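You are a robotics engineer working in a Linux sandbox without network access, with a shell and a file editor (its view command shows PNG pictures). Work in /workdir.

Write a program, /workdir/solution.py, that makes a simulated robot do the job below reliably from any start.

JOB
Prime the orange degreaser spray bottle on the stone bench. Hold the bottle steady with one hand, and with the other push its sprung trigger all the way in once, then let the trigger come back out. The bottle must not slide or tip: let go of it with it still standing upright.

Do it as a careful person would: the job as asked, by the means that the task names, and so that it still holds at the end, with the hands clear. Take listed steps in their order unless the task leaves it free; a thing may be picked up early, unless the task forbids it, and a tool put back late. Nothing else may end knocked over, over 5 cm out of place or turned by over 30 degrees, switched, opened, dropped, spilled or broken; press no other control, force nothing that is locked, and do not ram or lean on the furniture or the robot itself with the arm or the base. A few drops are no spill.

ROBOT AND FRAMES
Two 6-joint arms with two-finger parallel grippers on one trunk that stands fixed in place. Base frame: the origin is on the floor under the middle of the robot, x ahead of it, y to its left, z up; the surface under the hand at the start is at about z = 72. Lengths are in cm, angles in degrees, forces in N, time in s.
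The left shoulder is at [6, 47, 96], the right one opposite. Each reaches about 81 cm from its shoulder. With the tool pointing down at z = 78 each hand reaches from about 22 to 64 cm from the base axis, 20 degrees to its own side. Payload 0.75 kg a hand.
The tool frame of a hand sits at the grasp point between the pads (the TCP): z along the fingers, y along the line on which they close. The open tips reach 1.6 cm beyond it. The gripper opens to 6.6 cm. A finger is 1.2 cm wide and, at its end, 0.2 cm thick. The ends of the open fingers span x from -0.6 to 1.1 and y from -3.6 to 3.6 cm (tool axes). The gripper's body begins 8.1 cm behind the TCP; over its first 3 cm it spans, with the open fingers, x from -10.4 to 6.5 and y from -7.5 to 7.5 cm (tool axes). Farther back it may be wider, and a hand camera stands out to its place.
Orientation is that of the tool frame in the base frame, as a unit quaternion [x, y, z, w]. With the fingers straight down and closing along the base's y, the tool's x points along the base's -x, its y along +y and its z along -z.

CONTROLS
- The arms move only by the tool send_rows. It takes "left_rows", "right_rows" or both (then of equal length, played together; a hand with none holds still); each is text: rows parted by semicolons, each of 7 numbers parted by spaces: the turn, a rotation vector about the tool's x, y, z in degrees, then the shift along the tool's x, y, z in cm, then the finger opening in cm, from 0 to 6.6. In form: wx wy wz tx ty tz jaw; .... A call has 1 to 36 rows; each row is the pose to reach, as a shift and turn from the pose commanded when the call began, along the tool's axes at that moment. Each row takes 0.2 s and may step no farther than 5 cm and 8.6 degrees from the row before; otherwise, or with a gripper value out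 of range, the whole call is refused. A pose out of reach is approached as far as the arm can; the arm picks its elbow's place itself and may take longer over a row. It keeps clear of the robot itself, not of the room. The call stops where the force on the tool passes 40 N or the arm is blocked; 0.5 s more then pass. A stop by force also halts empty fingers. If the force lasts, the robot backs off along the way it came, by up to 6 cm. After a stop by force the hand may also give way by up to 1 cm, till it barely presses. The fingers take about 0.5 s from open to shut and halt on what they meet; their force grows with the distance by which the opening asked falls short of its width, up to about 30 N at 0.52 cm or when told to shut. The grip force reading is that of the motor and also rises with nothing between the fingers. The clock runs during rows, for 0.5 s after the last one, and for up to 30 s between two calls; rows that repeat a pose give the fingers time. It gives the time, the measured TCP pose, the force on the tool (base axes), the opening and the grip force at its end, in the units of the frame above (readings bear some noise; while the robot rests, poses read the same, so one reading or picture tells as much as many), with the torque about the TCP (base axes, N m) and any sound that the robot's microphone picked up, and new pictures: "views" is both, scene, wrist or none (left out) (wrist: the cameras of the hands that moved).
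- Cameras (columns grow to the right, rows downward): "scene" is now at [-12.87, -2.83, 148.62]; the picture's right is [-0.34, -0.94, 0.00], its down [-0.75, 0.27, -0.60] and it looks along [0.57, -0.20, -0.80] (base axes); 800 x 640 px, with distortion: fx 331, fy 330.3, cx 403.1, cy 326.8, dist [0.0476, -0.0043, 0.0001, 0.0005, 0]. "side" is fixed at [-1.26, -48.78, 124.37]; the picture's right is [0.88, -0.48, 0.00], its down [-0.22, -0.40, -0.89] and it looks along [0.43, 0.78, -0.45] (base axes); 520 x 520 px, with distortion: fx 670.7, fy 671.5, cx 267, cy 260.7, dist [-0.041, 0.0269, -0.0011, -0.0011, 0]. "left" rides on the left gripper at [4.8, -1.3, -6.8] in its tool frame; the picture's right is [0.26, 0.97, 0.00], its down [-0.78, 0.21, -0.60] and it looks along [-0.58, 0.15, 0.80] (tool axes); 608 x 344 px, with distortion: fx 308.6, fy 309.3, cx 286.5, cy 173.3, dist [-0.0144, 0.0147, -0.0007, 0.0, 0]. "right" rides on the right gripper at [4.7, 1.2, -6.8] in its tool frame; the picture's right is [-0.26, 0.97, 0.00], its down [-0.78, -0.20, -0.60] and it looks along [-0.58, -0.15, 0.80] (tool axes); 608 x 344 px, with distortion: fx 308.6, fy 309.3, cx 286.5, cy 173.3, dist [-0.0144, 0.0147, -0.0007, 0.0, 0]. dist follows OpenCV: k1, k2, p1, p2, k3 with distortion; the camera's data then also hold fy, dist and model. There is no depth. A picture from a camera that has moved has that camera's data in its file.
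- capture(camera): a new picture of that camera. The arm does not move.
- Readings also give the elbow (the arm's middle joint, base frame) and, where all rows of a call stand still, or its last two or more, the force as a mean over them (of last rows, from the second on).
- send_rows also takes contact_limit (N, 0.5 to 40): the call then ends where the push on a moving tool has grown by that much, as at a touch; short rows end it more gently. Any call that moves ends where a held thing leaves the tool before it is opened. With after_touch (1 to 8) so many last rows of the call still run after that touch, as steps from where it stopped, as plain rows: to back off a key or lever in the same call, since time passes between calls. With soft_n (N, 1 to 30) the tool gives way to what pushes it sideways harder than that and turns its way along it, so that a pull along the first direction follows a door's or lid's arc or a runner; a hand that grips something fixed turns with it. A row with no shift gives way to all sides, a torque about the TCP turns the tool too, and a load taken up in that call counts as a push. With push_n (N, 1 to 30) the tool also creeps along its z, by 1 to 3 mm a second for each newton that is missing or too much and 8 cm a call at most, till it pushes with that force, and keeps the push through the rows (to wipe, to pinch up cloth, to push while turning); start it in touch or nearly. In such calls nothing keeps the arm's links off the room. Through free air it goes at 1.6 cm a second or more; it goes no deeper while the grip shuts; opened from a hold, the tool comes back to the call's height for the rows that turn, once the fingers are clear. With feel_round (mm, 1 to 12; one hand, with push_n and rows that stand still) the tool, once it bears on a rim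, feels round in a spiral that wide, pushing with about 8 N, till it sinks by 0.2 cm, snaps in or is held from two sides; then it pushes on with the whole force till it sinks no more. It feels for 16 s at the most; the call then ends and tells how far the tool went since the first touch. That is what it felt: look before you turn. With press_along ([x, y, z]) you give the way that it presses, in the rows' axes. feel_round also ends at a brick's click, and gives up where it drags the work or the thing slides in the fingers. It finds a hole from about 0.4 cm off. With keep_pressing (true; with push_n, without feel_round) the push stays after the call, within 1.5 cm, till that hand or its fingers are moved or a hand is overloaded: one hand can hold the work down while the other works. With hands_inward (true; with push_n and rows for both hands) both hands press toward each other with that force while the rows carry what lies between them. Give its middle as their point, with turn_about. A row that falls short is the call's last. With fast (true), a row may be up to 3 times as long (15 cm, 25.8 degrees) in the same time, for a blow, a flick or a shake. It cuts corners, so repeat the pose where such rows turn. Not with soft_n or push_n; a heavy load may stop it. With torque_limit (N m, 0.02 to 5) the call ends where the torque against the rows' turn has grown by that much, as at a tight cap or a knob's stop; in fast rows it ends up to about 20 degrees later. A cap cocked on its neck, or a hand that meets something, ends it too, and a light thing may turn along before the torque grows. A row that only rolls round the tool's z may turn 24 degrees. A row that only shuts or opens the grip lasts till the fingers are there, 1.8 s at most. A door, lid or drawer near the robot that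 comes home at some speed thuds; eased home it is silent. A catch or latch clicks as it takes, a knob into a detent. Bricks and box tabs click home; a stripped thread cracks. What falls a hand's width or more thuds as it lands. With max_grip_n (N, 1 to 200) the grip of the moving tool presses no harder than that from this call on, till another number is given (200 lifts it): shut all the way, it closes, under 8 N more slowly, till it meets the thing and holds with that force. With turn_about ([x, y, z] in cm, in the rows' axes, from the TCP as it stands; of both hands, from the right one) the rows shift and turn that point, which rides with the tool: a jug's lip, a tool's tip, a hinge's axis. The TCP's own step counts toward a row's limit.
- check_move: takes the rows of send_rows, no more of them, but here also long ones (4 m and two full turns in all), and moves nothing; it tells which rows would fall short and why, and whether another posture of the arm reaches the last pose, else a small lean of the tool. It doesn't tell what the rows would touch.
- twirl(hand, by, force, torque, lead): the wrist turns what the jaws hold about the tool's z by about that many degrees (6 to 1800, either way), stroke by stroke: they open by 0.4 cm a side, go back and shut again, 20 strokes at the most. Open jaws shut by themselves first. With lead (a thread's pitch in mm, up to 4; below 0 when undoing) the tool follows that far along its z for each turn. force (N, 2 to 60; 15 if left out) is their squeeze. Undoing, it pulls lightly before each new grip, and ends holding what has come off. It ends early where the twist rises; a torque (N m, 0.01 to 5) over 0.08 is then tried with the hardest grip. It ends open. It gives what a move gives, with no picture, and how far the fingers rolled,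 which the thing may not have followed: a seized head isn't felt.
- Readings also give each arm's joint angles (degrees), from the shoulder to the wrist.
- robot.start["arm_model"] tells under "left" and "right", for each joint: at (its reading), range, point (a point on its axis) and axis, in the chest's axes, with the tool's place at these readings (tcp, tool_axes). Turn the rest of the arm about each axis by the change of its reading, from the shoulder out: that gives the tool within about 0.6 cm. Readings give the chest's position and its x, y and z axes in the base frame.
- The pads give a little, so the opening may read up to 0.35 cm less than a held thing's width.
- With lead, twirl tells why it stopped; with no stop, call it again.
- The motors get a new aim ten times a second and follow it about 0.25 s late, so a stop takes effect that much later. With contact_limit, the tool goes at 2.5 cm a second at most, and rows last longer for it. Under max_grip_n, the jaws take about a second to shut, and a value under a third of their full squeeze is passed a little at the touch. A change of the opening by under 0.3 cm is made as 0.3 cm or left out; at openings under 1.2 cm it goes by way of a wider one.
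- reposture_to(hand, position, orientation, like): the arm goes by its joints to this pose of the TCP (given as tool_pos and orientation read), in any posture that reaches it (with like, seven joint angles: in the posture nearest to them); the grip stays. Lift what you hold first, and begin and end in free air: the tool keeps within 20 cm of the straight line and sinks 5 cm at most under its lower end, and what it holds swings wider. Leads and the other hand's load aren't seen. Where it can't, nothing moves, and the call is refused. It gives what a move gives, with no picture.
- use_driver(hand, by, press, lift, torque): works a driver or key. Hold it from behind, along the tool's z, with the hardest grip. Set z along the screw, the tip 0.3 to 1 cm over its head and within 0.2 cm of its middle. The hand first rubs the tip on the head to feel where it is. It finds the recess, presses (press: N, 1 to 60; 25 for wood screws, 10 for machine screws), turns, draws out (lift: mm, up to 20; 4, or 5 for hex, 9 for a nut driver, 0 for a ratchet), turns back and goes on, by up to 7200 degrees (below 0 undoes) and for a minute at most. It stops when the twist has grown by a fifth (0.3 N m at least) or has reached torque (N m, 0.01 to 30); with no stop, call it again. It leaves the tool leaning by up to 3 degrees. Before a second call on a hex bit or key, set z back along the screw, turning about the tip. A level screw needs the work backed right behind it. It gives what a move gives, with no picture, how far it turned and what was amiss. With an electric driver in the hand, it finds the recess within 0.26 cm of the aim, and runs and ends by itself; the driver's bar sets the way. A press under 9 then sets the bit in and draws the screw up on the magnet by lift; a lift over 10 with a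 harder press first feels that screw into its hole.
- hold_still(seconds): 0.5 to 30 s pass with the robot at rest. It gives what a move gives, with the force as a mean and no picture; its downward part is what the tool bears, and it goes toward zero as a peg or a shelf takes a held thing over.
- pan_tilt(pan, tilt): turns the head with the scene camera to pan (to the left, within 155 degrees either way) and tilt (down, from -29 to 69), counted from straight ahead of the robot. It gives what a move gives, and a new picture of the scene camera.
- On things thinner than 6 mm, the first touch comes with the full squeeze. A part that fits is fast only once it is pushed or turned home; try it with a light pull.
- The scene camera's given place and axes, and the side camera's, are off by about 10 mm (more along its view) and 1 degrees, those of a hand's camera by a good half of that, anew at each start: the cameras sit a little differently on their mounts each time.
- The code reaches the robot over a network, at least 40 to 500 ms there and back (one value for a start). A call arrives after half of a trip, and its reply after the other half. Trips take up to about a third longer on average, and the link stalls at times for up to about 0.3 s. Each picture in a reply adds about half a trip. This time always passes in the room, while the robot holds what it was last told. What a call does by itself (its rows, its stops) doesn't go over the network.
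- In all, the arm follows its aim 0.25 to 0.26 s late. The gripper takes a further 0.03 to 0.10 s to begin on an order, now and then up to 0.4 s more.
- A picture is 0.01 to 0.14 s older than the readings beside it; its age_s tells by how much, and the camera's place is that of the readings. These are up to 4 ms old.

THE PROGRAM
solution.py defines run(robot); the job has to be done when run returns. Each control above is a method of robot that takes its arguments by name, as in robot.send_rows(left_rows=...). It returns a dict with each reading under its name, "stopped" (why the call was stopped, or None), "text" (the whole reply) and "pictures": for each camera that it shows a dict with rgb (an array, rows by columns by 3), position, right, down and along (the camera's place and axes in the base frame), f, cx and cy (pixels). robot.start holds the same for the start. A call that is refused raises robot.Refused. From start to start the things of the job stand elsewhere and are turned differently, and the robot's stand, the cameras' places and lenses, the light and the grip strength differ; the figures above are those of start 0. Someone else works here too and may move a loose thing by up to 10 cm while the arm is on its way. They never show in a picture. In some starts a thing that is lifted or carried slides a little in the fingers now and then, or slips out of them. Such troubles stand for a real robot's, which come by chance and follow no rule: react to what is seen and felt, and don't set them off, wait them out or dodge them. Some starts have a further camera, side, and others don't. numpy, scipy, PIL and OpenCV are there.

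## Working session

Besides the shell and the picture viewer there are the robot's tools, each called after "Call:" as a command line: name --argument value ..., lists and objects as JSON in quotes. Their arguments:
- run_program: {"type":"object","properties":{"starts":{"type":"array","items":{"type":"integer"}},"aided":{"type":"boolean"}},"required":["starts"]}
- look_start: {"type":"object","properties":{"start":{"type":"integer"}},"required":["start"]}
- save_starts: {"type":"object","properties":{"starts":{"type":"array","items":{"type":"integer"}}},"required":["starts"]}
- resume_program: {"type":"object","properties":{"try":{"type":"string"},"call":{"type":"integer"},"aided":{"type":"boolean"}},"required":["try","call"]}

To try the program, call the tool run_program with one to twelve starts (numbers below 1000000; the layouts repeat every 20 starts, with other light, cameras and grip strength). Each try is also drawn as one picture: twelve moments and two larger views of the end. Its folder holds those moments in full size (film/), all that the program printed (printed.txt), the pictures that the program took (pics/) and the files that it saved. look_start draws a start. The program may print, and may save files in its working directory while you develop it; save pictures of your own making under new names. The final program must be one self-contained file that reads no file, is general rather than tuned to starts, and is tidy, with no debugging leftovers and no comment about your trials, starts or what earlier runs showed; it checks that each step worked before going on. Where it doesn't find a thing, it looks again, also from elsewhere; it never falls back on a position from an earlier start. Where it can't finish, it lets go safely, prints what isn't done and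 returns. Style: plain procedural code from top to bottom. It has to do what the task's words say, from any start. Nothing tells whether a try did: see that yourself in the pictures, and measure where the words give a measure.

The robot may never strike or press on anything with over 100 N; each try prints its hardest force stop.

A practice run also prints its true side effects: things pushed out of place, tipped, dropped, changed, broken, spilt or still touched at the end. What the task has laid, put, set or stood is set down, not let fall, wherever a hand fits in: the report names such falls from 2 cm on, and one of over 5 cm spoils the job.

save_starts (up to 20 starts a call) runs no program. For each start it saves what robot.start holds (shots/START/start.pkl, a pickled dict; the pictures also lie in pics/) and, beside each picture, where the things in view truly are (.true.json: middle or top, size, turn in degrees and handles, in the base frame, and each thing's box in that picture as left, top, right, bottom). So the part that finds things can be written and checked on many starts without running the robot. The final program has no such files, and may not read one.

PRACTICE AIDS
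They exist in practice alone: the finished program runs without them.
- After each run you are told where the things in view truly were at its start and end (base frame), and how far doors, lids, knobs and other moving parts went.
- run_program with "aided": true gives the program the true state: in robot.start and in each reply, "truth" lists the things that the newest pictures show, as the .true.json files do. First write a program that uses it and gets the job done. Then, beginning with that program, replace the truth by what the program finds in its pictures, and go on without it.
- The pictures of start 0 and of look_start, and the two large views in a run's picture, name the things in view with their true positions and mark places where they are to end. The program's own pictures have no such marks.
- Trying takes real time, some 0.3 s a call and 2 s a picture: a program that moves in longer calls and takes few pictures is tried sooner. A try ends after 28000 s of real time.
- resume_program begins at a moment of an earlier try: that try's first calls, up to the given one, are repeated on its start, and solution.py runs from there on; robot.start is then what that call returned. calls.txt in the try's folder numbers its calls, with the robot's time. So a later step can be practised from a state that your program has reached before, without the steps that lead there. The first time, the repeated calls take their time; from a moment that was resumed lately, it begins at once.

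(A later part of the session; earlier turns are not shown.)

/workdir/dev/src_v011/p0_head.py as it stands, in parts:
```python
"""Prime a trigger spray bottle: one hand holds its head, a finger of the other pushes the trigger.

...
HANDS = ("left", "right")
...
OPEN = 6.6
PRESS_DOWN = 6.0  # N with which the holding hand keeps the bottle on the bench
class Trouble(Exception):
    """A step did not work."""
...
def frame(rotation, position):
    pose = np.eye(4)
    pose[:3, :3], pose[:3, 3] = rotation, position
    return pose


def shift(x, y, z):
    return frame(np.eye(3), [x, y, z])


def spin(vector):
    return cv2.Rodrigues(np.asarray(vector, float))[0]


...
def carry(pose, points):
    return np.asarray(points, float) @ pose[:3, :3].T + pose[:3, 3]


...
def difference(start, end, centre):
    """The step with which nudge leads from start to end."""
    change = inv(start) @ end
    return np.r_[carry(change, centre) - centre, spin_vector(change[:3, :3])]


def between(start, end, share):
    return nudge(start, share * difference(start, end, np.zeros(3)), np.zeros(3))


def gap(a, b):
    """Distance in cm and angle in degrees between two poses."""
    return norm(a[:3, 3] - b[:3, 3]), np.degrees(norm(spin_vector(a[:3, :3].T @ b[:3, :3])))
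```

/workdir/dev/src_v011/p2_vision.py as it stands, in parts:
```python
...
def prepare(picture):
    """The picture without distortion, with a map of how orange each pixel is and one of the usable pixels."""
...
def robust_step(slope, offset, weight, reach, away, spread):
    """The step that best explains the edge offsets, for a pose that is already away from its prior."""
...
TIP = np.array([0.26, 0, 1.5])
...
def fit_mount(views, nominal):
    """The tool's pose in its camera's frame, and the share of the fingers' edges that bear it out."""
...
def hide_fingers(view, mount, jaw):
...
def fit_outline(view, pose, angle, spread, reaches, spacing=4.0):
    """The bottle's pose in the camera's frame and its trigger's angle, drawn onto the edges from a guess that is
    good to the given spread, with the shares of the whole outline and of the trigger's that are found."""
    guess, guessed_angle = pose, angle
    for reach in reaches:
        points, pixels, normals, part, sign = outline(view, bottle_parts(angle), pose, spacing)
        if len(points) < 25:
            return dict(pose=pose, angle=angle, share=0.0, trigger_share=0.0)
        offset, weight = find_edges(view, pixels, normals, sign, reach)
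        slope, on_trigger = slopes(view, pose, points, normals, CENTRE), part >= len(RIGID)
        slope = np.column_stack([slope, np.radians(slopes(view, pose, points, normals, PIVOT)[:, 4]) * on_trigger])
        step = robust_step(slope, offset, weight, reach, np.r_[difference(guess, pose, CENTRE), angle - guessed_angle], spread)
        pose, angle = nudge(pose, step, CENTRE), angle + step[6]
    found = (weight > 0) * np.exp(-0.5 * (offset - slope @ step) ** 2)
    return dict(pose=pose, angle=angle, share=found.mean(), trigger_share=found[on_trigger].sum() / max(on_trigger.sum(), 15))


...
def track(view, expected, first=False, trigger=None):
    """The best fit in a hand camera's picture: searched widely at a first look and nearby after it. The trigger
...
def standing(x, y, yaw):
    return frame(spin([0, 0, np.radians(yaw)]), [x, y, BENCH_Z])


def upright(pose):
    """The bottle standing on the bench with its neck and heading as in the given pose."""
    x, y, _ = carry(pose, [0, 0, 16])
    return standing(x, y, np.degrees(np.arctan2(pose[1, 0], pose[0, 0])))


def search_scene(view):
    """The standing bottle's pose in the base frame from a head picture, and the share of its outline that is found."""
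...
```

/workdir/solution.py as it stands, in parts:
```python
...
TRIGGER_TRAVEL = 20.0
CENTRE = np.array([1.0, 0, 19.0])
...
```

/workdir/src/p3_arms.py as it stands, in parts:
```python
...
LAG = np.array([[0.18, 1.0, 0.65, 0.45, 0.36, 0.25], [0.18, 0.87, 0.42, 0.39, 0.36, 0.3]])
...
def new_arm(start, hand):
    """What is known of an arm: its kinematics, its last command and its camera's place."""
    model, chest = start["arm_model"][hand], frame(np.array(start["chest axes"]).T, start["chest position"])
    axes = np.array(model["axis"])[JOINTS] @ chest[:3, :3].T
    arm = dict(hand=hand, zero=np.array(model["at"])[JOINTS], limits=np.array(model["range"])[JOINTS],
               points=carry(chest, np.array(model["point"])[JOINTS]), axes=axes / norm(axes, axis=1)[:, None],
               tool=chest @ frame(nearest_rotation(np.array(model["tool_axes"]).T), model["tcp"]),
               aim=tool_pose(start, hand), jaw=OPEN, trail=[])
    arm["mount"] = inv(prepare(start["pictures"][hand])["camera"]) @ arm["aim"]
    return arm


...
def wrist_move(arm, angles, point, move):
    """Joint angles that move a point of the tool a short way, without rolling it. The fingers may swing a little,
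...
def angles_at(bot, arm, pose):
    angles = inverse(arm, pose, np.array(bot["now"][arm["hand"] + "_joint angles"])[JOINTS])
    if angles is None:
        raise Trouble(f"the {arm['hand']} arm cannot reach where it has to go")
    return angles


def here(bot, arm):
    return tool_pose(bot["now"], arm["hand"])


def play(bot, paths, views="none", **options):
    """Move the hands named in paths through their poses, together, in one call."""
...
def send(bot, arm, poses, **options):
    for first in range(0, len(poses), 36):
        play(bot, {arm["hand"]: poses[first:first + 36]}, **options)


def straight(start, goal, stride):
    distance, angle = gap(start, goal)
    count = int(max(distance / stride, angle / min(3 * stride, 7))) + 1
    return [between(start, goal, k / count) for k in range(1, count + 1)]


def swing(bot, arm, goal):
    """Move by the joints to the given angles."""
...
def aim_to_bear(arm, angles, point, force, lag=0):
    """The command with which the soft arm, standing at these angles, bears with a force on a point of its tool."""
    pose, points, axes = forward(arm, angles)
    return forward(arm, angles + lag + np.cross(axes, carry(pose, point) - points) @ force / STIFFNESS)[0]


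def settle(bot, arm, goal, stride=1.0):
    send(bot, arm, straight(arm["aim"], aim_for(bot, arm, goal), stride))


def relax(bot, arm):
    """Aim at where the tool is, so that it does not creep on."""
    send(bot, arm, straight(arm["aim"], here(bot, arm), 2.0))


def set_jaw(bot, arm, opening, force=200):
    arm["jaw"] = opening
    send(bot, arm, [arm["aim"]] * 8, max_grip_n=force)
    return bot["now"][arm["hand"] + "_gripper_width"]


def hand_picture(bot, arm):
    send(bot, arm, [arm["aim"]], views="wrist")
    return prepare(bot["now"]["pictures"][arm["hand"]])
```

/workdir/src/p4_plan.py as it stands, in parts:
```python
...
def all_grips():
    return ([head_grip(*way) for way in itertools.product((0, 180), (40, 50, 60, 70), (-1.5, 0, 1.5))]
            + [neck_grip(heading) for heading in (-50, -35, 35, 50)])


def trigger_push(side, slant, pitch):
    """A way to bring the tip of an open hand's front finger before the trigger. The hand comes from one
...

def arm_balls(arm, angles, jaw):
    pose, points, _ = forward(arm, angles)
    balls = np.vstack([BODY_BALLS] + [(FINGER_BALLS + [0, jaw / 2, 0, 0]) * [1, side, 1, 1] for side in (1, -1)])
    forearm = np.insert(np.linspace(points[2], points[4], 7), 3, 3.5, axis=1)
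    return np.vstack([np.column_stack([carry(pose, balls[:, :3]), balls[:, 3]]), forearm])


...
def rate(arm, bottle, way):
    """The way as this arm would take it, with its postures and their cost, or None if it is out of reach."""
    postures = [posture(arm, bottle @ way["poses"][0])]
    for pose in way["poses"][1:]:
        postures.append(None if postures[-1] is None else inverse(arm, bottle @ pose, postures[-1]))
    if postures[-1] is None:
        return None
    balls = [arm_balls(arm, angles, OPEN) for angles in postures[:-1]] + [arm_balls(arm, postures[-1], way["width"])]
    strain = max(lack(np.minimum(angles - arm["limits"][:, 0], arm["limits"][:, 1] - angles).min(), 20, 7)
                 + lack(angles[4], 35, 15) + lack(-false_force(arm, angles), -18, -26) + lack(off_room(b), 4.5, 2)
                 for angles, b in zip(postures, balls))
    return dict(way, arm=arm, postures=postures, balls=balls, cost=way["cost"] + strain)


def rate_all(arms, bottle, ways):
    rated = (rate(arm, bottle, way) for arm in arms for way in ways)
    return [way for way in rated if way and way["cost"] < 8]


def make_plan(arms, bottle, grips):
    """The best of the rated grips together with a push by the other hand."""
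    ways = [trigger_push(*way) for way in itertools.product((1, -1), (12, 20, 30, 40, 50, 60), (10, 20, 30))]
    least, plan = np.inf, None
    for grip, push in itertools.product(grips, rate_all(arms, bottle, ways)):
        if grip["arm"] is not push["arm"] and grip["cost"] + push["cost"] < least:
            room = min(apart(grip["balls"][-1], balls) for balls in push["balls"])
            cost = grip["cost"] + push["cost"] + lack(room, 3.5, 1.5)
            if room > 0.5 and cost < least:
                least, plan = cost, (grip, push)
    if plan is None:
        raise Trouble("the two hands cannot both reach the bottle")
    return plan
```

```bash
cd /workdir && cp -r src dev/src_v012 && python - <<'EOF'
def sub(p,a,b):
    s=open(p).read(); assert s.count(a)==1,(p,a,s.count(a)); open(p,'w').write(s.replace(a,b))
sub('src/p0_head.py','one hand holds its head, a finger of the other pushes the trigger.','one hand holds its head or neck, a finger of the other pushes the trigger.')
sub('src/p2_vision.py','''        step = robust_step(slope, offset, weight, reach, np.r_[difference(guess, pose, CENTRE), angle - guessed_angle], spread)
''','''        away = np.r_[difference(guess, pose, CENTRE), angle - guessed_angle]
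        step = robust_step(slope, offset, weight, reach, away, spread)
''')
sub('src/p2_vision.py','''    return dict(pose=pose, angle=angle, share=found.mean(), trigger_share=found[on_trigger].sum() / max(on_trigger.sum(), 15))
''','''    return dict(pose=pose, angle=angle, share=found.sum() / max(len(found), 100),
                trigger_share=found[on_trigger].sum() / max(on_trigger.sum(), 15))
''')
sub('src/p4_plan.py','''def arm_balls(''','''def all_pushes():
    return [trigger_push(*way) for way in itertools.product((1, -1), (12, 20, 30, 40, 50, 60), (10, 20, 30))]


def arm_balls(''')
sub('src/p4_plan.py','''    return dict(way, arm=arm, postures''','''    return dict(way, source=way, arm=arm, postures''')
sub('src/p4_plan.py','''def make_plan(arms, bottle, grips):
    """The best of the rated grips together with a push by the other hand."""
    ways = [trigger_push(*way) for way in itertools.product((1, -1), (12, 20, 30, 40, 50, 60), (10, 20, 30))]
    least, plan = np.inf, None
    for grip, push in itertools.product(grips, rate_all(arms, bottle, ways)):
''','''def best_pair(grips, pushes):
    """Of the rated ways, the best grip by one hand and push by the other that leave room between the arms."""
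    least, plan = np.inf, None
    for grip, push in itertools.product(grips, pushes):
''')
open('src/p4_plan.py','a').write('\n\n')
EOF
cat > src/p5_task.py <<'EOF'
# ---------------------------------------------------------------- looking

def park(bot, arm):
    """Lift a hand above the bottle's height and take it out to its side."""
    side, rise = 1 if arm["hand"] == "left" else -1, max(101 - arm["aim"][2, 3], 0)
    raised = shift(0, 0.8 * side * rise, rise) @ arm["aim"]
    aside = frame(raised[:3, :3], [28, 40 * side, 108])
    send(bot, arm, straight(arm["aim"], raised, 2) + straight(raised, aside, 3))
    arm["park"] = angles_at(bot, arm, aside)


def calibrate(bot, arm):
    """Find how the hand's camera sits, from its fingers against several backgrounds."""
    views, parked = [prepare(bot["robot"].start["pictures"][arm["hand"]])], arm["aim"]
    for ahead in (0, 6, 12):
        send(bot, arm, straight(arm["aim"], shift(ahead, 0, 0) @ parked, 2))
        views.append(hand_picture(bot, arm))
        mount, share = fit_mount(views, arm["mount"])
        if share > 0.6:
            arm["mount"] = mount
            return
    raise Trouble(f"the {arm['hand']} camera does not show its fingers clearly")


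def find_bottle(bot):
    """The standing bottle's pose, looked for in several directions of the head."""
    for pan, tilt in ((0, 58), (25, 55), (-25, 55), (0, 45)):
        bot["now"] = bot["robot"].pan_tilt(pan=pan, tilt=tilt)
        bottle, share = search_scene(prepare(bot["now"]["pictures"]["scene"]))
        if share > 0.65:
            return bottle
    raise Trouble("no standing bottle is to be seen")


def sight(bot, arm, first=False, trigger=None):
    """Renew the arm's estimate of the bottle's pose; returns the trigger's angle."""
    for _ in range(2):
        view = hand_picture(bot, arm)
        hide_fingers(view, arm["mount"], bot["now"][arm["hand"] + "_gripper_width"])
        to_camera = arm["mount"] @ inv(here(bot, arm))
        fit = track(view, to_camera @ arm["bottle"], first, trigger)
        jump = difference(to_camera @ arm["bottle"], fit["pose"], CENTRE)
        clear = fit["share"] > 0.55 if trigger is None else fit["share"] > 0.5 and fit["trigger_share"] > 0.3
        if clear and norm(jump[:3]) < (7.5 if first else 1.8) and norm(jump[3:]) < np.radians(15):
            arm["bottle"] = inv(to_camera) @ fit["pose"]
            return fit["angle"]
    raise Trouble(f"the {arm['hand']} camera does not show the bottle where it was")


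# ---------------------------------------------------------------- coming and going

def come_in(bot, way, bottle, slack):
    """Lead a hand along its way by its camera, till it is at the end within a slack along the tool's axes."""
    arm = way["arm"]
    arm["bottle"], way["trail"] = bottle, []
    bot["under way"].append(way)
    swing(bot, arm, way["postures"][0])
    sight(bot, arm, first=True)
    for pose, near in zip(way["poses"], (2.5, 0.9, 0.5, 0.3, slack)):
        for steps in itertools.count():
            excess = (abs(difference(arm["bottle"] @ pose, here(bot, arm), way["point"])[:3]) - near).max()
            if excess < (0 if steps < 4 else 0.3):
                break
            if steps == 8:
                raise Trouble(f"the {arm['hand']} hand does not get to its place")
            way["trail"].append(here(bot, arm))
            settle(bot, arm, arm["bottle"] @ pose)
            sight(bot, arm)
    relax(bot, arm)


def go_back(bot, way):
    """Open a hand and take it back the way it came."""
    arm = way["arm"]
    if arm["jaw"] < OPEN:
        with contextlib.suppress(Trouble):
            relax(bot, arm)
        if not any(set_jaw(bot, arm, OPEN) > OPEN - 0.3 for _ in range(3)):
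            raise Trouble(f"the {arm['hand']} hand does not open")
    for pose in reversed(way["trail"]):
        if gap(here(bot, arm), pose)[0] > 1:
            with contextlib.suppress(Trouble):
                settle(bot, arm, pose)
    swing(bot, arm, arm["park"])


def withdraw(bot):
    """Take the hands back, the last one first, and the other even if that one is held up."""
    if bot["under way"]:
        try:
            go_back(bot, bot["under way"].pop())
        finally:
            withdraw(bot)


def take_hold(bot, grip, bottle):
    """Grip the bottle, gently at first, and keep it down; returns where the hand has found it standing."""
    arm = grip["arm"]
    come_in(bot, grip, bottle, [0.3, 0.15, 0.3])
    sight(bot, arm)
    for force in (5, 200):
        if abs(set_jaw(bot, arm, 0, force) - grip["width"]) > 0.4:
            raise Trouble("the fingers have not closed on the bottle as they should")
    angles = angles_at(bot, arm, here(bot, arm))
    send(bot, arm, straight(arm["aim"], aim_to_bear(arm, angles, TIP, [0, 0, -PRESS_DOWN]), 0.4))
    sight(bot, arm)
    grip["balls"] = [arm_balls(arm, angles, grip["width"])]
    return upright(arm["bottle"])


# ---------------------------------------------------------------- the stroke

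def new_stroke(bot, holder, push):
    """The state of the pushing finger's straight way into the trigger, and of the hand that holds against it."""
    pusher, finger = push["arm"], push["point"]
    angles, inward = angles_at(bot, pusher, here(bot, pusher)), -pusher["bottle"][:3, 0]
    travel = wrist_move(pusher, angles, finger, 2 * inward) - angles
    return dict(holder=holder, rest=here(bot, holder), pusher=pusher, angles=angles, finger=finger,
                start=carry(here(bot, pusher), finger), inward=inward, line=carry(push["poses"][-1], finger),
                lag=np.clip(travel / 0.7, -1, 1) * LAG.mean(0),
                depth=0.0, force=0.0, trim=np.zeros(3), brace=np.zeros(3))


def advance(bot, stroke, step):
    """Move the finger in or out by a step while the holder bears against it. What the finger falls short
    adds to its force in the next step, and what the holder yields adds to its brace."""
    holder, pusher, finger, inward = stroke["holder"], stroke["pusher"], stroke["finger"], stroke["inward"]
    goal = stroke["depth"] + step
    push = aim_to_bear(pusher, wrist_move(pusher, stroke["angles"], finger, goal * inward + stroke["trim"]),
                       finger, stroke["force"] * (inward + [0, 0, 0.2]), np.sign(step) * stroke["lag"])
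    hold = aim_to_bear(holder, angles_at(bot, holder, stroke["rest"]),
                       TIP, stroke["brace"] - stroke["force"] * (0.7 * inward + [0, 0, 0.25]) - [0, 0, PRESS_DOWN])
    play(bot, {arm["hand"]: [between(arm["aim"], aim, 0.5), aim, aim] for arm, aim in ((pusher, push), (holder, hold))})
    stroke["depth"] = (carry(here(bot, pusher), finger) - stroke["start"]) @ inward
    stroke["force"] = max(stroke["force"] + 7 * (goal - stroke["depth"]), 0)
    stroke["brace"] += 4 * (carry(stroke["rest"], TIP) - carry(here(bot, holder), TIP)) * [1, 1, 0]


def push_in(bot, stroke):
    """Push step by step till the trigger is seen to stay at its stop, or is nearly there and yields to no more force."""
    pusher, stood = stroke["pusher"], stroke["pusher"]["bottle"]
    angle, moved_to, moved_with, seen_at_stop = 0.0, 0.0, 0.0, 0
    while stroke["depth"] < 3.8 and stroke["force"] < 18:
        advance(bot, stroke, 0.25 if angle < 16 else 0.15)
        angle = sight(bot, pusher, trigger=angle)
        bot["pushed in"] |= angle > TRIGGER_TRAVEL - 3.5
        seen_at_stop += angle > TRIGGER_TRAVEL - 0.4
        if angle > moved_to + 0.7:
            moved_to, moved_with = angle, stroke["force"]
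        if seen_at_stop == 3 or (angle > TRIGGER_TRAVEL - 2.5 and stroke["force"] > moved_with + 3):
            return
        yielded = difference(stood, pusher["bottle"], CENTRE)
        astray = (carry(inv(pusher["bottle"]) @ here(bot, pusher), stroke["finger"]) - stroke["line"])[1:]
        if norm(yielded[:3]) > 1 or norm(yielded[3:]) > np.radians(4):
            raise Trouble("the bottle gives way to the push")
        if abs(astray).max() > 1.1:
            raise Trouble("the finger is sliding off the trigger")
        stroke["trim"] -= 0.6 * pusher["bottle"][:3, 1:3] @ (astray - astray.clip([-0.12, -0.5], [0.12, 0.1]))
    raise Trouble("the trigger does not go all the way in")


def let_out(bot, stroke):
    """Draw the finger back off the trigger, while both hands ease off."""
    for _ in range(14):
        for effort in ("force", "brace", "trim"):
            stroke[effort] *= 0.65
        with contextlib.suppress(Trouble):
            advance(bot, stroke, -0.35)
        if stroke["depth"] < -0.1:
            return


def work_trigger(bot, holder, push, bottle):
    """Bring the finger before the trigger, push it in, and see it come back out."""
    come_in(bot, push, bottle, 0.2)
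    stroke = new_stroke(bot, holder, push)
    try:
        push_in(bot, stroke)
        bot["to do"].remove("push the trigger all the way in")
    finally:
        let_out(bot, stroke)
    if sight(bot, push["arm"], trigger=2) > 2.5:
        raise Trouble("the trigger stays in")
    bot["to do"].remove("see it come back out")


# ---------------------------------------------------------------- the job

def prime(bot):
    """Hold, push and let go; returns where the bottle was found. After a hitch the hands back off and it begins
    anew, by another way if there is a good one, unless the trigger has already been in."""
    arms, grips, pushes = [bot[hand] for hand in HANDS], all_grips(), all_pushes()
    for arm in arms:
        park(bot, arm)
        calibrate(bot, arm)
    for tries_left in range(4, -1, -1):
        bottle = find_bottle(bot)
        try:
            grip, _ = best_pair(rate_all(arms, bottle, grips), rate_all(arms, bottle, pushes))
            held = take_hold(bot, grip, bottle)
            _, push = best_pair([grip], rate_all(arms, held, pushes))
            work_trigger(bot, grip["arm"], push, held)
            return bottle
        except Trouble as trouble:
            if not tries_left or bot["pushed in"]:
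                raise
            print(f"Beginning anew, as {trouble}.")
            if bot["under way"]:
                bot["under way"][-1]["source"]["cost"] += 0.3
        finally:
            withdraw(bot)


def run(robot):
    bot = {hand: new_arm(robot.start, hand) for hand in HANDS}
    bot.update({"robot": robot, "now": robot.start, "under way": [], "pushed in": False,
                "to do": ["push the trigger all the way in", "see it come back out", "see the bottle standing free"]})
    try:
        moved, _ = gap(prime(bot), find_bottle(bot))
        print(f"Primed. The bottle stands upright, {moved:.1f} cm from where it was found.")
    except (Trouble, robot.Refused) as trouble:
        print(f"Stopped, as {trouble}. Not done: {'; '.join(bot['to do'])}.")
EOF
sed -i 's/aim=tool_pose(start, hand), jaw=OPEN, trail=\[\])/aim=tool_pose(start, hand), jaw=OPEN)/' src/p3_arms.py
cat >> dev/wrap.py <<'EOF'
SPOOF=False
_find=find_bottle
def find_bottle(bot):
    b=_find(bot)
    if SPOOF and not bot.get('spoofed'):
        bot['spoofed']=True; rng=np.random.default_rng(int(abs(b[0,3])*1000)); a=rng.uniform(0,6.28); d=rng.uniform(5,10); y=rng.uniform(-25,25)
        print('spoof %.1f %.1f yaw %.0f'%(d*np.cos(a),d*np.sin(a),y)); b=shift(d*np.cos(a),d*np.sin(a),0)@b@frame(spin([0,0,np.radians(y)]),[0,0,0])
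    return b
EOF
bash dev/build.sh; sed -i 's/^SPOOF=False/SPOOF=True/' solution.py; grep -n SPOOF solution.py; cat src/p*.py | awk 'length>120{print NR": "length}'
```

```text
920:SPOOF=True
924:    if SPOOF and not bot.get('spoofed'):
809: 121
```

Call:
run_program --starts '[200,221,242,264,287,309,332,355,378,399]' --aided true

```text
start 200: the program ran to its end; ended at 155 s after 89 calls; force stops 0; side effects: none; picture: runs/013_start200/film.png
truly, at the start (base frame, cm): degreaser spray middle [35.0, -2.3, 83.2], turned 165.0 degrees; degreaser spray trigger middle [38.0, -3.1, 90.0], turned to -0.0 degrees (shut 0.0, open 20.0); pliers middle [51.7, -11.8, 72.8], turned 160.0 degrees; small ring spanner middle [54.8, -8.3, 72.4], turned 157.0 degrees; long ring spanner middle [57.7, -6.8, 72.4], turned 156.0 degrees; flat screwdriver middle [54.8, 1.0, 73.1], turned -24.0 degrees; cover bolt middle [45.0, 20.4, 72.4], turned -26.0 degrees; cover bolt middle [47.0, 27.4, 72.4], turned 51.0 degrees; bent holding rod middle [53.9, 15.6, 72.3], turned -152.0 degrees; flywheel nut middle [52.5, 23.5, 72.5], turned -70.0 degrees; puller bolt middle [65.5, 12.5, 77.9], turned to 0.0 degrees (shut 0.0, open 1440.0); long t-spanner middle [62.5, 4.1, 72.7], turned -115.0 degrees; short t-spanner middle [63.2, 6.4, 73.0], turned -117.0 degrees; puller spindle middle [65.5, 12.5, 75.6], slid to 0.0 (shut 0.0, open 0.6); flywheel puller middle [65.5, 12.5, 74.0], turned -90.0 degrees
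truly, at the end (base frame, cm): degreaser spray middle [35.0, -2.3, 83.2], turned 166.0 degrees; degreaser spray trigger middle [37.9, -3.1, 90.0], turned to -0.0 degrees (shut 0.0, open 20.0); cover bolt middle [45.6, 53.9, 72.4], turned -9.0 degrees; cover bolt middle [47.0, 27.4, 72.4], turned 51.0 degrees; cover bolt middle [45.0, 20.4, 72.4], turned -26.0 degrees; cover bolt middle [50.0, 56.8, 72.4], turned -49.0 degrees
truly, parts that move: degreaser spray trigger turns from 0 (shut) to 20 (open) degrees: -0 at the start, -0 to 20 on the way, -0 at the end; puller bolt turns from 0 (shut) to 1440 (open) degrees: 0 at the start, 0 to 0 on the way, 0 at the end; puller spindle slides from 0 (shut) to 6 (open) mm: 0 at the start, 0 to 0 on the way, 0 at the end
spoof 0.8 -8.5 yaw 19
Beginning anew, as the right camera does not show the bottle where it was.
Primed. The bottle stands upright, 0.0 cm from where it was found.

start 221: the program ran to its end; ended at 164 s after 108 calls; force stops 0; side effects: none; picture: runs/013_start221/film.png
truly, at the start (base frame, cm): degreaser spray middle [38.0, 11.5, 83.2], turned 121.0 degrees; degreaser spray trigger middle [39.6, 8.8, 90.0], turned to -0.0 degrees (shut 0.0, open 20.0); pliers middle [56.7, -6.8, 72.8], turned 160.0 degrees; small ring spanner middle [59.9, -3.2, 72.4], turned 157.0 degrees; cover bolt middle [50.0, 25.4, 72.4], turned -26.0 degrees; flat screwdriver middle [59.8, 6.0, 73.1], turned -24.0 degrees; cover bolt middle [52.0, 32.4, 72.4], turned 51.0 degrees; long ring spanner middle [62.7, -1.8, 72.4], turned 156.0 degrees; flywheel nut middle [57.5, 28.5, 72.5], turned -70.0 degrees; bent holding rod middle [58.9, 20.6, 72.3], turned -152.0 degrees; magneto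 cover middle [66.0, 44.3, 74.6], turned -104.0 degrees; cover bolt middle [50.6, 58.9, 72.4], turned -9.0 degrees
truly, at the end (base frame, cm): degreaser spray middle [37.9, 11.5, 83.2], turned 120.0 degrees; degreaser spray trigger middle [39.4, 8.9, 90.0], turned to -0.0 degrees (shut 0.0, open 20.0); cover bolt middle [52.0, 32.4, 72.4], turned 51.0 degrees; cover bolt middle [50.0, 25.4, 72.4], turned -26.0 degrees
truly, parts that move: degreaser spray trigger turns from 0 (shut) to 20 (open) degrees: -0 at the start, -0 to 20 on the way, -0 at the end; puller bolt turns from 0 (shut) to 1440 (open) degrees: 0 at the start, 0 to 0 on the way, 0 at the end; puller spindle slides from 0 (shut) to 6 (open) mm: 0 at the start, 0 to 0 on the way, 0 at the end
spoof 5.2 4.0 yaw 14
Beginning anew, as the left camera does not show the bottle where it was.
Primed. The bottle stands upright, 0.1 cm from where it was found.

start 242: the program ran to its end; ended at 155 s after 92 calls; force stops 0; side effects: none; picture: runs/013_start242/film.png
truly, at the start (base frame, cm): degreaser spray middle [46.7, 8.9, 83.2], turned -78.0 degrees; degreaser spray trigger middle [46.1, 11.9, 90.0], turned to -0.0 degrees (shut 0.0, open 20.0); cover bolt middle [55.0, 30.4, 72.4], turned -26.0 degrees; cover bolt middle [57.0, 37.4, 72.4], turned 51.0 degrees; flat screwdriver middle [64.8, 11.0, 73.1], turned -24.0 degrees; flywheel nut middle [62.5, 33.5, 72.5], turned -70.0 degrees; bent holding rod middle [63.9, 25.6, 72.3], turned -152.0 degrees; pliers middle [61.7, -1.8, 72.8], turned 160.0 degrees; small ring spanner middle [64.9, 1.8, 72.4], turned 157.0 degrees; long ring spanner middle [67.7, 3.2, 72.4], turned 156.0 degrees; puller bolt middle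 [75.5, 22.5, 77.9], turned to 0.0 degrees (shut 0.0, open 1440.0); puller spindle middle [75.5, 22.5, 75.6], slid to 0.0 (shut 0.0, open 0.6); flywheel puller middle [75.5, 22.5, 74.0], turned -90.0 degrees; short t-spanner middle [73.2, 16.4, 73.0], turned -117.0 degrees
truly, at the end (base frame, cm): degreaser spray middle [46.6, 8.9, 83.2], turned -78.0 degrees; degreaser spray trigger middle [46.0, 11.9, 90.0], turned to -0.0 degrees (shut 0.0, open 20.0)
truly, parts that move: degreaser spray trigger turns from 0 (shut) to 20 (open) degrees: -0 at the start, -0 to 20 on the way, -0 at the end; puller bolt turns from 0 (shut) to 1440 (open) degrees: 0 at the start, 0 to 0 on the way, 0 at the end; puller spindle slides from 0 (shut) to 6 (open) mm: 0 at the start, 0 to 0 on the way, 0 at the end
spoof 4.5 2.9 yaw -8
Primed. The bottle stands upright, 5.4 cm from where it was found.

start 264: the program ran to its end; ended at 171 s after 96 calls; force stops 0; side effects: none; picture: runs/013_start264/film.png
truly, at the start (base frame, cm): degreaser spray middle [29.1, -3.8, 83.2], turned -134.0 degrees; degreaser spray trigger middle [31.2, -1.6, 90.0], turned to -0.0 degrees (shut 0.0, open 20.0); pliers middle [56.7, -11.8, 72.8], turned 160.0 degrees; cover bolt middle [50.0, 20.4, 72.4], turned -26.0 degrees; small ring spanner middle [59.8, -8.3, 72.4], turned 157.0 degrees; cover bolt middle [52.0, 27.4, 72.4], turned 51.0 degrees; long ring spanner middle [62.7, -6.8, 72.4], turned 156.0 degrees; flat screwdriver middle [59.8, 1.0, 73.1], turned -24.0 degrees; flywheel nut middle [57.5, 23.5, 72.5], turned -70.0 degrees; bent holding rod middle [58.9, 15.6, 72.3], turned -152.0 degrees
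truly, at the end (base frame, cm): degreaser spray middle [29.0, -4.0, 83.2], turned -135.0 degrees; degreaser spray trigger middle [31.2, -1.8, 90.0], turned to -0.0 degrees (shut 0.0, open 20.0); cover bolt middle [50.6, 53.9, 72.4], turned -9.0 degrees; cover bolt middle [52.0, 27.4, 72.4], turned 51.0 degrees
truly, parts that move: degreaser spray trigger turns from 0 (shut) to 20 (open) degrees: -0 at the start, -0 to 20 on the way, -0 at the end; puller bolt turns from 0 (shut) to 1440 (open) degrees: 0 at the start, 0 to 0 on the way, 0 at the end
spoof -8.4 -0.8 yaw -17
Beginning anew, as the right camera does not show the bottle where it was.
Primed. The bottle stands upright, 0.2 cm from where it was found.

start 287: the program ran to its end; ended at 144 s after 88 calls; force stops 0; side effects: none; picture: runs/013_start287/film.png
truly, at the start (base frame, cm): degreaser spray middle [44.0, 0.2, 83.2], turned 142.0 degrees; degreaser spray trigger middle [46.4, -1.7, 90.0], turned to -0.0 degrees (shut 0.0, open 20.0); cover bolt middle [55.0, 25.4, 72.4], turned -26.0 degrees; cover bolt middle [57.0, 32.4, 72.4], turned 51.0 degrees; flat screwdriver middle [64.8, 6.0, 73.1], turned -24.0 degrees; bent holding rod middle [63.9, 20.6, 72.3], turned -152.0 degrees; flywheel nut middle [62.5, 28.5, 72.5], turned -70.0 degrees; pliers middle [61.7, -6.8, 72.8], turned 160.0 degrees; small ring spanner middle [64.8, -3.3, 72.4], turned 157.0 degrees; long ring spanner middle [67.7, -1.8, 72.4], turned 156.0 degrees; puller bolt middle [75.5, 17.5, 77.9], turned to 0.0 degrees (shut 0.0, open 1440.0); puller spindle middle [75.5, 17.5, 75.6], slid to 0.0 (shut 0.0, open 0.6); flywheel puller middle [75.5, 17.5, 74.0], turned -90.0 degrees;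 short t-spanner middle [73.2, 11.4, 73.0], turned -117.0 degrees; long t-spanner middle [72.5, 9.1, 72.7], turned -115.0 degrees
truly, at the end (base frame, cm): degreaser spray middle [43.9, 0.2, 83.2], turned 142.0 degrees; degreaser spray trigger middle [46.3, -1.6, 90.0], turned to -0.0 degrees (shut 0.0, open 20.0)
truly, parts that move: degreaser spray trigger turns from 0 (shut) to 20 (open) degrees: -0 at the start, -0 to 20 on the way, -0 at the end; puller bolt turns from 0 (shut) to 1440 (open) degrees: 0 at the start, 0 to 0 on the way, 0 at the end; puller spindle slides from 0 (shut) to 6 (open) mm: 0 at the start, 0 to 0 on the way, 0 at the end
spoof 3.9 4.4 yaw 23
Beginning anew, as the left camera does not show the bottle where it was.
Primed. The bottle stands upright, 0.1 cm from where it was found.

start 309: the program ran to its end; ended at 223 s after 122 calls; force stops 0; side effects: none; picture: runs/013_start309/film.png
truly, at the start (base frame, cm): degreaser spray middle [42.7, 11.6, 83.2], turned 122.0 degrees; degreaser spray trigger middle [44.4, 9.0, 90.0], turned to -0.0 degrees (shut 0.0, open 20.0); cover bolt middle [50.0, 30.4, 72.4], turned -26.0 degrees; cover bolt middle [52.0, 37.4, 72.4], turned 51.0 degrees; pliers middle [56.7, -1.8, 72.8], turned 160.0 degrees; flywheel nut middle [57.5, 33.5, 72.5], turned -70.0 degrees; bent holding rod middle [58.9, 25.6, 72.3], turned -152.0 degrees; small ring spanner middle [59.9, 1.8, 72.4], turned 157.0 degrees; flat screwdriver middle [59.8, 11.0, 73.1], turned -24.0 degrees; long ring spanner middle [62.7, 3.2, 72.4], turned 156.0 degrees; puller bolt middle [70.5, 22.5, 77.9], turned to 0.0 degrees (shut 0.0, open 1440.0); puller spindle middle [70.5, 22.5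, 75.6], slid to 0.0 (shut 0.0, open 0.6); magneto cover middle [66.0, 49.3, 74.6], turned -104.0 degrees; flywheel puller middle [70.5, 22.5, 74.0], turned -90.0 degrees; short t-spanner middle [68.2, 16.4, 73.0], turned -117.0 degrees
truly, at the end (base frame, cm): degreaser spray middle [42.5, 11.5, 83.2], turned 123.0 degrees; degreaser spray trigger middle [44.1, 8.9, 90.0], turned to -0.0 degrees (shut 0.0, open 20.0); cover bolt middle [50.0, 30.4, 72.4], turned -26.0 degrees; cover bolt middle [52.0, 37.4, 72.4], turned 51.0 degrees
truly, parts that move: degreaser spray trigger turns from 0 (shut) to 20 (open) degrees: -0 at the start, -0 to 20 on the way, -0 at the end; puller bolt turns from 0 (shut) to 1440 (open) degrees: 0 at the start, 0 to 0 on the way, 0 at the end; puller spindle slides from 0 (shut) to 6 (open) mm: 0 at the start, 0 to 0 on the way, 0 at the end
spoof -8.8 1.0 yaw 12
Beginning anew, as the left camera does not show the bottle where it was.
Beginning anew, as the left camera does not show the bottle where it was.
Primed. The bottle stands upright, 0.1 cm from where it was found.

start 332: the program ran to its end; ended at 139 s after 87 calls; force stops 0; side effects: none; picture: runs/013_start332/film.png
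truly, at the start (base frame, cm): degreaser spray middle [35.2, 5.7, 83.2], turned -42.0 degrees; degreaser spray trigger middle [32.9, 7.7, 90.0], turned to -0.0 degrees (shut 0.0, open 20.0); cover bolt middle [50.0, 25.4, 72.4], turned -26.0 degrees; cover bolt middle [52.0, 32.4, 72.4], turned 51.0 degrees; flywheel nut middle [57.5, 28.5, 72.5], turned -70.0 degrees; bent holding rod middle [58.9, 20.6, 72.3], turned -152.0 degrees; pliers middle [56.7, -6.8, 72.8], turned 160.0 degrees; small ring spanner middle [59.9, -3.2, 72.4], turned 157.0 degrees; puller bolt middle [70.5, 17.5, 77.9], turned to 0.0 degrees (shut 0.0, open 1440.0); magneto cover middle [66.0, 44.3, 74.6], turned -104.0 degrees; puller spindle middle [70.5, 17.5, 75.6], slid to 0.0 (shut 0.0, open 0.6); flat screwdriver middle [59.8, 6.0, 73.1], turned -24.0 degrees; long ring spanner middle [62.7, -1.8, 72.4], turned 156.0 degrees; flywheel puller middle [70.5, 17.5, 74.0], turned -90.0 degrees; cover bolt middle [74.4, 32.1, 72.4], turned 91.0 degrees; short t-spanner middle [68.2, 11.4, 73.0], turned -117.0 degrees
truly, at the end (base frame, cm): degreaser spray middle [35.1, 5.7, 83.2], turned -42.0 degrees; degreaser spray trigger middle [32.8, 7.7, 90.0], turned to -0.0 degrees (shut 0.0, open 20.0); cover bolt middle [52.0, 32.4, 72.4], turned 51.0 degrees; cover bolt middle [50.0, 25.4, 72.4], turned -26.0 degrees
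truly, parts that move: degreaser spray trigger turns from 0 (shut) to 20 (open) degrees: -0 at the start, -0 to 20 on the way, -0 at the end; puller bolt turns from 0 (shut) to 1440 (open) degrees: 0 at the start, 0 to 0 on the way, 0 at the end; puller spindle slides from 0 (shut) to 6 (open) mm: 0 at the start, 0 to 0 on the way, 0 at the end
spoof -6.2 1.2 yaw 14
Primed. The bottle stands upright, 6.2 cm from where it was found.

start 355: the program ran to its end; ended at 167 s after 97 calls; force stops 0; side effects: none; picture: runs/013_start355/film.png
truly, at the start (base frame, cm): degreaser spray middle [36.8, -9.5, 83.2], turned 107.0 degrees; degreaser spray trigger middle [37.8, -12.4, 90.0], turned to -0.0 degrees (shut 0.0, open 20.0); cover bolt middle [50.0, 25.4, 72.4], turned -26.0 degrees; flat screwdriver middle [59.8, 6.0, 73.1], turned -24.0 degrees; pliers middle [56.7, -6.8, 72.8], turned 160.0 degrees; small ring spanner middle [59.8, -3.3, 72.4], turned 157.0 degrees; bent holding rod middle [58.9, 20.6, 72.3], turned -152.0 degrees; cover bolt middle [52.0, 32.4, 72.4], turned 51.0 degrees; flywheel nut middle [57.5, 28.5, 72.5], turned -70.0 degrees; long ring spanner middle [62.7, -1.8, 72.4], turned 156.0 degrees; puller bolt middle [70.5, 17.5, 77.9], turned to 0.0 degrees (shut 0.0, open 1440.0); puller spindle middle [70.5, 17.5, 75.6], slid to 0.0 (shut 0.0, open 0.6); short t-spanner middle [68.2, 11.4, 73.0], turned -117.0 degrees; flywheel puller middle [70.5, 17.5, 74.0], turned -90.0 degrees; long t-spanner middle [67.5, 9.1, 72.7], turned -115.0 degrees
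truly, at the end (base frame, cm): degreaser spray middle [36.8, -9.4, 83.2], turned 108.0 degrees; degreaser spray trigger middle [37.8, -12.3, 90.0], turned to -0.0 degrees (shut 0.0, open 20.0); cover bolt middle [52.0, 32.4, 72.4], turned 51.0 degrees; cover bolt middle [50.0, 25.4, 72.4], turned -26.0 degrees
truly, parts that move: degreaser spray trigger turns from 0 (shut) to 20 (open) degrees: -0 at the start, -0 to 20 on the way, -0 at the end; puller bolt turns from 0 (shut) to 1440 (open) degrees: 0 at the start, 0 to 0 on the way, 0 at the end; puller spindle slides from 0 (shut) to 6 (open) mm: 0 at the start, 0 to 0 on the way, 0 at the end
spoof -1.5 -5.4 yaw 0
Primed. The bottle stands upright, 5.8 cm from where it was found.

start 378: the program ran to its end; ended at 171 s after 88 calls; force stops 0; side effects: none; picture: runs/013_start378/film.png
truly, at the start (base frame, cm): degreaser spray middle [34.5, -3.0, 83.2], turned 43.0 degrees; degreaser spray trigger middle [32.3, -5.1, 90.0], turned to -0.0 degrees (shut 0.0, open 20.0); cover bolt middle [50.0, 20.4, 72.4], turned -26.0 degrees; pliers middle [56.7, -11.8, 72.8], turned 160.0 degrees; small ring spanner middle [59.8, -8.3, 72.4], turned 157.0 degrees; cover bolt middle [52.0, 27.4, 72.4], turned 51.0 degrees; long ring spanner middle [62.7, -6.8, 72.4], turned 156.0 degrees; flat screwdriver middle [59.8, 1.0, 73.1], turned -24.0 degrees; flywheel nut middle [57.5, 23.5, 72.5], turned -70.0 degrees; bent holding rod middle [58.9, 15.6, 72.3], turned -152.0 degrees; puller bolt middle [70.5, 12.5, 77.9], turned to 0.0 degrees (shut 0.0, open 1440.0); puller spindle middle [70.5, 12.5, 75.6], slid to 0.0 (shut 0.0, open 0.6)
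truly, at the end (base frame, cm): degreaser spray middle [34.5, -3.0, 83.2], turned 44.0 degrees; degreaser spray trigger middle [32.3, -5.1, 90.0], turned to -0.0 degrees (shut 0.0, open 20.0); cover bolt middle [50.6, 53.9, 72.4], turned -9.0 degrees; cover bolt middle [52.0, 27.4, 72.4], turned 51.0 degrees
truly, parts that move: degreaser spray trigger turns from 0 (shut) to 20 (open) degrees: -0 at the start, -0 to 20 on the way, -0 at the end; puller bolt turns from 0 (shut) to 1440 (open) degrees: 0 at the start, 0 to 0 on the way, 0 at the end; puller spindle slides from 0 (shut) to 6 (open) mm: 0 at the start, 0 to 0 on the way, 0 at the end
spoof 7.1 -1.9 yaw -5
Primed. The bottle stands upright, 7.3 cm from where it was found.

start 399: the program ran to its end; ended at 174 s after 100 calls; force stops 0; side effects: none; picture: runs/013_start399/film.png
truly, at the start (base frame, cm): degreaser spray middle [41.2, 10.8, 83.2], turned 118.0 degrees; degreaser spray trigger middle [42.6, 8.1, 90.0], turned to -0.0 degrees (shut 0.0, open 20.0); pliers middle [56.7, -6.8, 72.8], turned 160.0 degrees; small ring spanner middle [59.8, -3.3, 72.4], turned 157.0 degrees; flat screwdriver middle [59.8, 6.0, 73.1], turned -24.0 degrees; cover bolt middle [50.0, 25.4, 72.4], turned -26.0 degrees; long ring spanner middle [62.7, -1.8, 72.4], turned 156.0 degrees; cover bolt middle [52.0, 32.4, 72.4], turned 51.0 degrees; flywheel nut middle [57.5, 28.5, 72.5], turned -70.0 degrees; bent holding rod middle [58.9, 20.6, 72.3], turned -152.0 degrees; long t-spanner middle [67.5, 9.1, 72.7], turned -115.0 degrees; short t-spanner middle [68.2, 11.4, 73.0], turned -117.0 degrees; puller bolt middle [70.5, 17.5, 77.9], turned to 0.0 degrees (shut 0.0, open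 1440.0)
truly, at the end (base frame, cm): degreaser spray middle [41.1, 10.9, 83.2], turned 117.0 degrees; degreaser spray trigger middle [42.5, 8.2, 90.0], turned to -0.0 degrees (shut 0.0, open 20.0); cover bolt middle [52.0, 32.4, 72.4], turned 51.0 degrees; cover bolt middle [50.0, 25.4, 72.4], turned -26.0 degrees
truly, parts that move: degreaser spray trigger turns from 0 (shut) to 20 (open) degrees: -0 at the start, -0 to 20 on the way, -0 at the end; puller bolt turns from 0 (shut) to 1440 (open) degrees: 0 at the start, 0 to 0 on the way, 0 at the end; puller spindle slides from 0 (shut) to 6 (open) mm: 0 at the start, 0 to 0 on the way, 0 at the end
spoof -0.4 6.6 yaw 23
Beginning anew, as the left camera does not show the bottle where it was.
Primed. The bottle stands upright, 0.1 cm from where it was found.
```

```bash
cd /workdir/dev && python sum.py 013; python rep.py 013_start309 7 50 | cut -c1-170
```

```text
013_start200 move 0.1/0.0 tilt 0 yaw 1 w2.36 F come 17,16 push 18,15 back 21 q 0.44 0.79 jump 10.3 0.6 slant 45 y 0.03..0.16 z 16.31..16.59 n 15 tq 0.92 ang 20.7/20.0 20.7/20.0 f 9
013_start221 move 0.1/0.1 tilt 0 yaw 2 w2.38 F come 15,16 push 21,24 back 19 q 0.30 0.82 jump 6.5 0.2 slant 41 y 0.18..0.35 z 16.40..16.56 n 19 tq 0.91 ang 20.2/20.0 20.3/20.0 f 14
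013_start242 move 0.1/0.1 tilt 0 yaw 0 w2.75 F come 20,19 push 26,21 back 22 q 0.76 0.70 jump 6.4 0.8 slant 62 y -0.31..-0.14 z 16.58..16.90 n 16 tq 0.82 ang 20.8/20.0 21.0/20.0 f 11
013_start264 move 0.2/0.2 tilt 0 yaw 1 w2.38 F come 16,16 push 21,17 back 19 q 0.80 0.79 jump 8.7 0.5 slant 40 y 0.13..0.31 z 16.58..16.73 n 17 tq 0.88 ang 20.1/20.0 20.1/20.0 f 13
013_start287 move 0.1/0.1 tilt 0 yaw 1 w2.37 F come 20,18 push 24,17 back 22 q 0.83 0.82 jump 5.2 0.8 slant 43 y -0.01..0.07 z 16.35..16.54 n 15 tq 0.92 ang 20.4/20.0 20.4/20.0 f 10
013_start309 move 0.2/0.1 tilt 1 yaw 1 w2.40 F come 14,19 push 23,20 back 20 q 0.52 0.79 jump 8.4 0.6 slant 40 y 0.20..0.34 z 16.38..16.61 n 18 tq 0.86 ang 20.5/20.0 20.5/20.0 f 13
013_start332 move 0.1/0.1 tilt 1 yaw 1 w2.77 F come 17,14 push 22,19 back 18 q 0.77 0.76 jump 4.3 0.7 slant 46 y 0.12..0.36 z 16.12..16.43 n 16 tq 0.84 ang 20.9/20.0 21.0/20.0 f 10
013_start355 move 0.2/0.1 tilt 1 yaw 1 w2.38 F come 17,13 push 23,20 back 19 q 0.72 0.75 jump 4.5 1.2 slant 45 y 0.06..0.18 z 16.30..16.68 n 18 tq 0.80 ang 20.7/20.0 20.8/20.0 f 11
013_start378 move 0.2/0.0 tilt 1 yaw 1 w2.78 F come 16,13 push 22,21 back 17 q 0.70 0.71 jump 7.2 0.8 slant 48 y 0.14..0.45 z 16.19..16.69 n 16 tq 0.71 ang 20.2/20.0 20.3/20.0 f 10
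013_start399 move 0.1/0.1 tilt 0 yaw 2 w2.38 F come 14,17 push 26,22 back 18 q 0.33 0.80 jump 7.8 0.3 slant 48 y 0.23..0.34 z 16.74..17.01 n 20 tq 0.91 ang 20.2/20.0 20.2/20.0 f 16
7 pan_tilt  | [42.7, 11.6, 83.2] y122 t0 g-0.0
8 18 swing>send l [25.57, 23.22, 105.69] F [-5  7 -5] 6.6 
9    SEE l q 0.79 tip [-17.41  -7.47  32.87] jump [ 7.46  3.83 -0.57] [-2.6 -1.1 -9.4]   | [42.7, 11.6, 83.2] y122 t0 g-0.0
10    SEE l q 0.77 tip [-16.93  -7.33  33.04] jump [ 7.2   3.79 -0.42] [-2.6 -2.  -9.3]   | [42.7, 11.6, 83.2] y122 t0 g-0.0
11 23 swing>send l [28.27, 39.8, 107.82] F [ 4 -2 -2] 6.6 
12 pan_tilt  | [42.7, 11.6, 83.2] y122 t0 g-0.0
13 29 swing>send l [34.87, 24.99, 103.9] F [-1  2  5] 6.6 
14    SEE l q 0.77 tip [-14.82   0.82  30.85] jump [ 2.34 -0.86 -0.01] [-2.5 -1.5  2.2]   | [42.7, 11.6, 83.2] y122 t0 g-0.0
15 33 settle>send l [37.58, 18.83, 99.68] F [-4  5  2] 6.6 
16    SEE l q 0.81 tip [-8.23 -0.48 26.64] jump [ 0.14  0.52 -0.17] [-0.2  0.1  0.3]   | [42.7, 11.6, 83.2] y122 t0 g-0.0
17 36 settle>send l [39.84, 15.7, 97.32] F [-9  8 -1] 6.6 
18    SEE l q 0.82 tip [-4.38 -0.33 24.25] jump [-0.02  0.21 -0.05] [-0.4  0.5  0.1]   | [42.7, 11.6, 83.2] y122 t0 g-0.0
19 39 settle>send l [41.62, 13.53, 95.67] F [-10  10  -1] 6.6 
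20    SEE l q 0.82 tip [-1.46  0.05 22.63] jump [-0.16  0.12 -0.03] [0.3 0.  0.4]   | [42.7, 11.6, 83.2] y122 t0 g-0.0
21 41 settle>send l [41.59, 13.54, 95.37] F [11 -8  1] 6.6 
22    SEE l q 0.83 tip [-1.59 -0.02 22.31] jump [ 0.01  0.06 -0.04] [ 0.1 -0.2  0. ]   | [42.7, 11.6, 83.2] y122 t0 g-0.0
23 44 settle>send l [42.38, 12.21, 93.02] F [-10   9   0] 6.6 
24    SEE l q 0.75 tip [ 0.06 -0.06 20.01] jump [-0.07  0.14 -0.04] [ 0.  -0.   0.1]   | [42.7, 11.6, 83.2] y122 t0 g-0.0
25 46 relax>send l [42.45, 12.22, 93.02] F [-6  5 -2] 6.6 
26    SEE l q 0.81 tip [-0.08  0.01 20.02] jump [ 0.13 -0.   -0.01] [-0.2  0.3  0.1]   | [42.7, 11.6, 83.2] y122 t0 g-0.0
27 53 set_jaw>send l [42.56, 12.26, 92.99] F [0 1 2] 2.42 
28 55 set_jaw>send l [42.55, 12.24, 92.99] F [-4  2  0] 2.4 
29 57 take_hold>send l [42.61, 12.31, 92.99] F [-1 -1  8] 2.4 
30    SEE l q 0.52 tip [ 0.24  0.34 19.98] jump [-0.32 -0.14  0.03] [ 0.1 -0.4 -0.2]   | [42.6, 11.5, 83.2] y123 t0 g-0.0
31    SEE l q 0.54 tip [ 0.22  0.33 19.99] jump [-0.32 -0.13  0.02] [ 0.3 -0.5 -0.1]   | [42.6, 11.5, 83.2] y123 t0 g-0.0
32 60 relax>send l [42.59, 12.32, 93.0] F [-4  5 -2] 2.38 
33 64 set_jaw>send l [42.58, 12.31, 93.0] F [0 0 0] 6.6 
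34 65 settle>send l [41.56, 13.59, 94.77] F [ 11 -10  -3] 6.6 
35 67 settle>send l [39.55, 15.87, 97.34] F [ 11 -10   0] 6.6 
36 68 settle>send l [37.58, 18.93, 99.55] F [11 -8  0] 6.6 
37 71 settle>send l [34.74, 25.22, 103.76] F [ 9 -6  2] 6.6 
38 74 swing>send l [28.13, 39.91, 107.65] F [ 1 -1 -8] 6.6 
39 pan_tilt  | [42.6, 11.5, 83.2] y123 t0 g-0.0
40 81 swing>send l [33.84, 26.3, 104.12] F [1 0 6] 6.6 
41    SEE l q 0.77 tip [-16.58   1.03  31.33] jump [ 2.55 -0.89 -0.16] [-2.3 -1.8  2. ]   | [42.6, 11.5, 83.2] y123 t0 g-0.0
42 85 settle>send l [36.63, 19.63, 99.08] F [2 0 5] 6.6 
43    SEE l q 0.79 tip [-9.44 -0.63 26.09] jump [-0.04  0.57 -0.04] [-0.4  0.2  0.4]   | [42.6, 11.5, 83.2] y123 t0 g-0.0
44 88 settle>send l [38.98, 16.74, 97.54] F [-8  8 -2] 6.6 
45    SEE l q 0.79 tip [-5.66 -0.19 24.52] jump [-0.05  0.17  0.01] [-0.1  0.4  0.4]   | [42.6, 11.5, 83.2] y123 t0 g-0.0
46 91 settle>send l [40.42, 14.6, 95.65] F [-10   9  -2] 6.6 
47    SEE l q 0.77 tip [-3.17 -0.25 22.62] jump [-0.01  0.16 -0.09] [-0.1  0.4 -0. ]   | [42.6, 11.5, 83.2] y123 t0 g-0.0
48 93 settle>send l [41.56, 13.13, 93.08] F [-10   8   1] 6.6 
49    SEE l q 0.75 tip [-1.37 -0.11 20.09] jump [ 0.02  0.15 -0.07] [-0.2 -0.1  0.2]   | [42.6, 11.5, 83.2] y123 t0 g-0.0
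50 96 relax>send l [41.65, 13.11, 93.08] F [1 0 1] 6.6 
```

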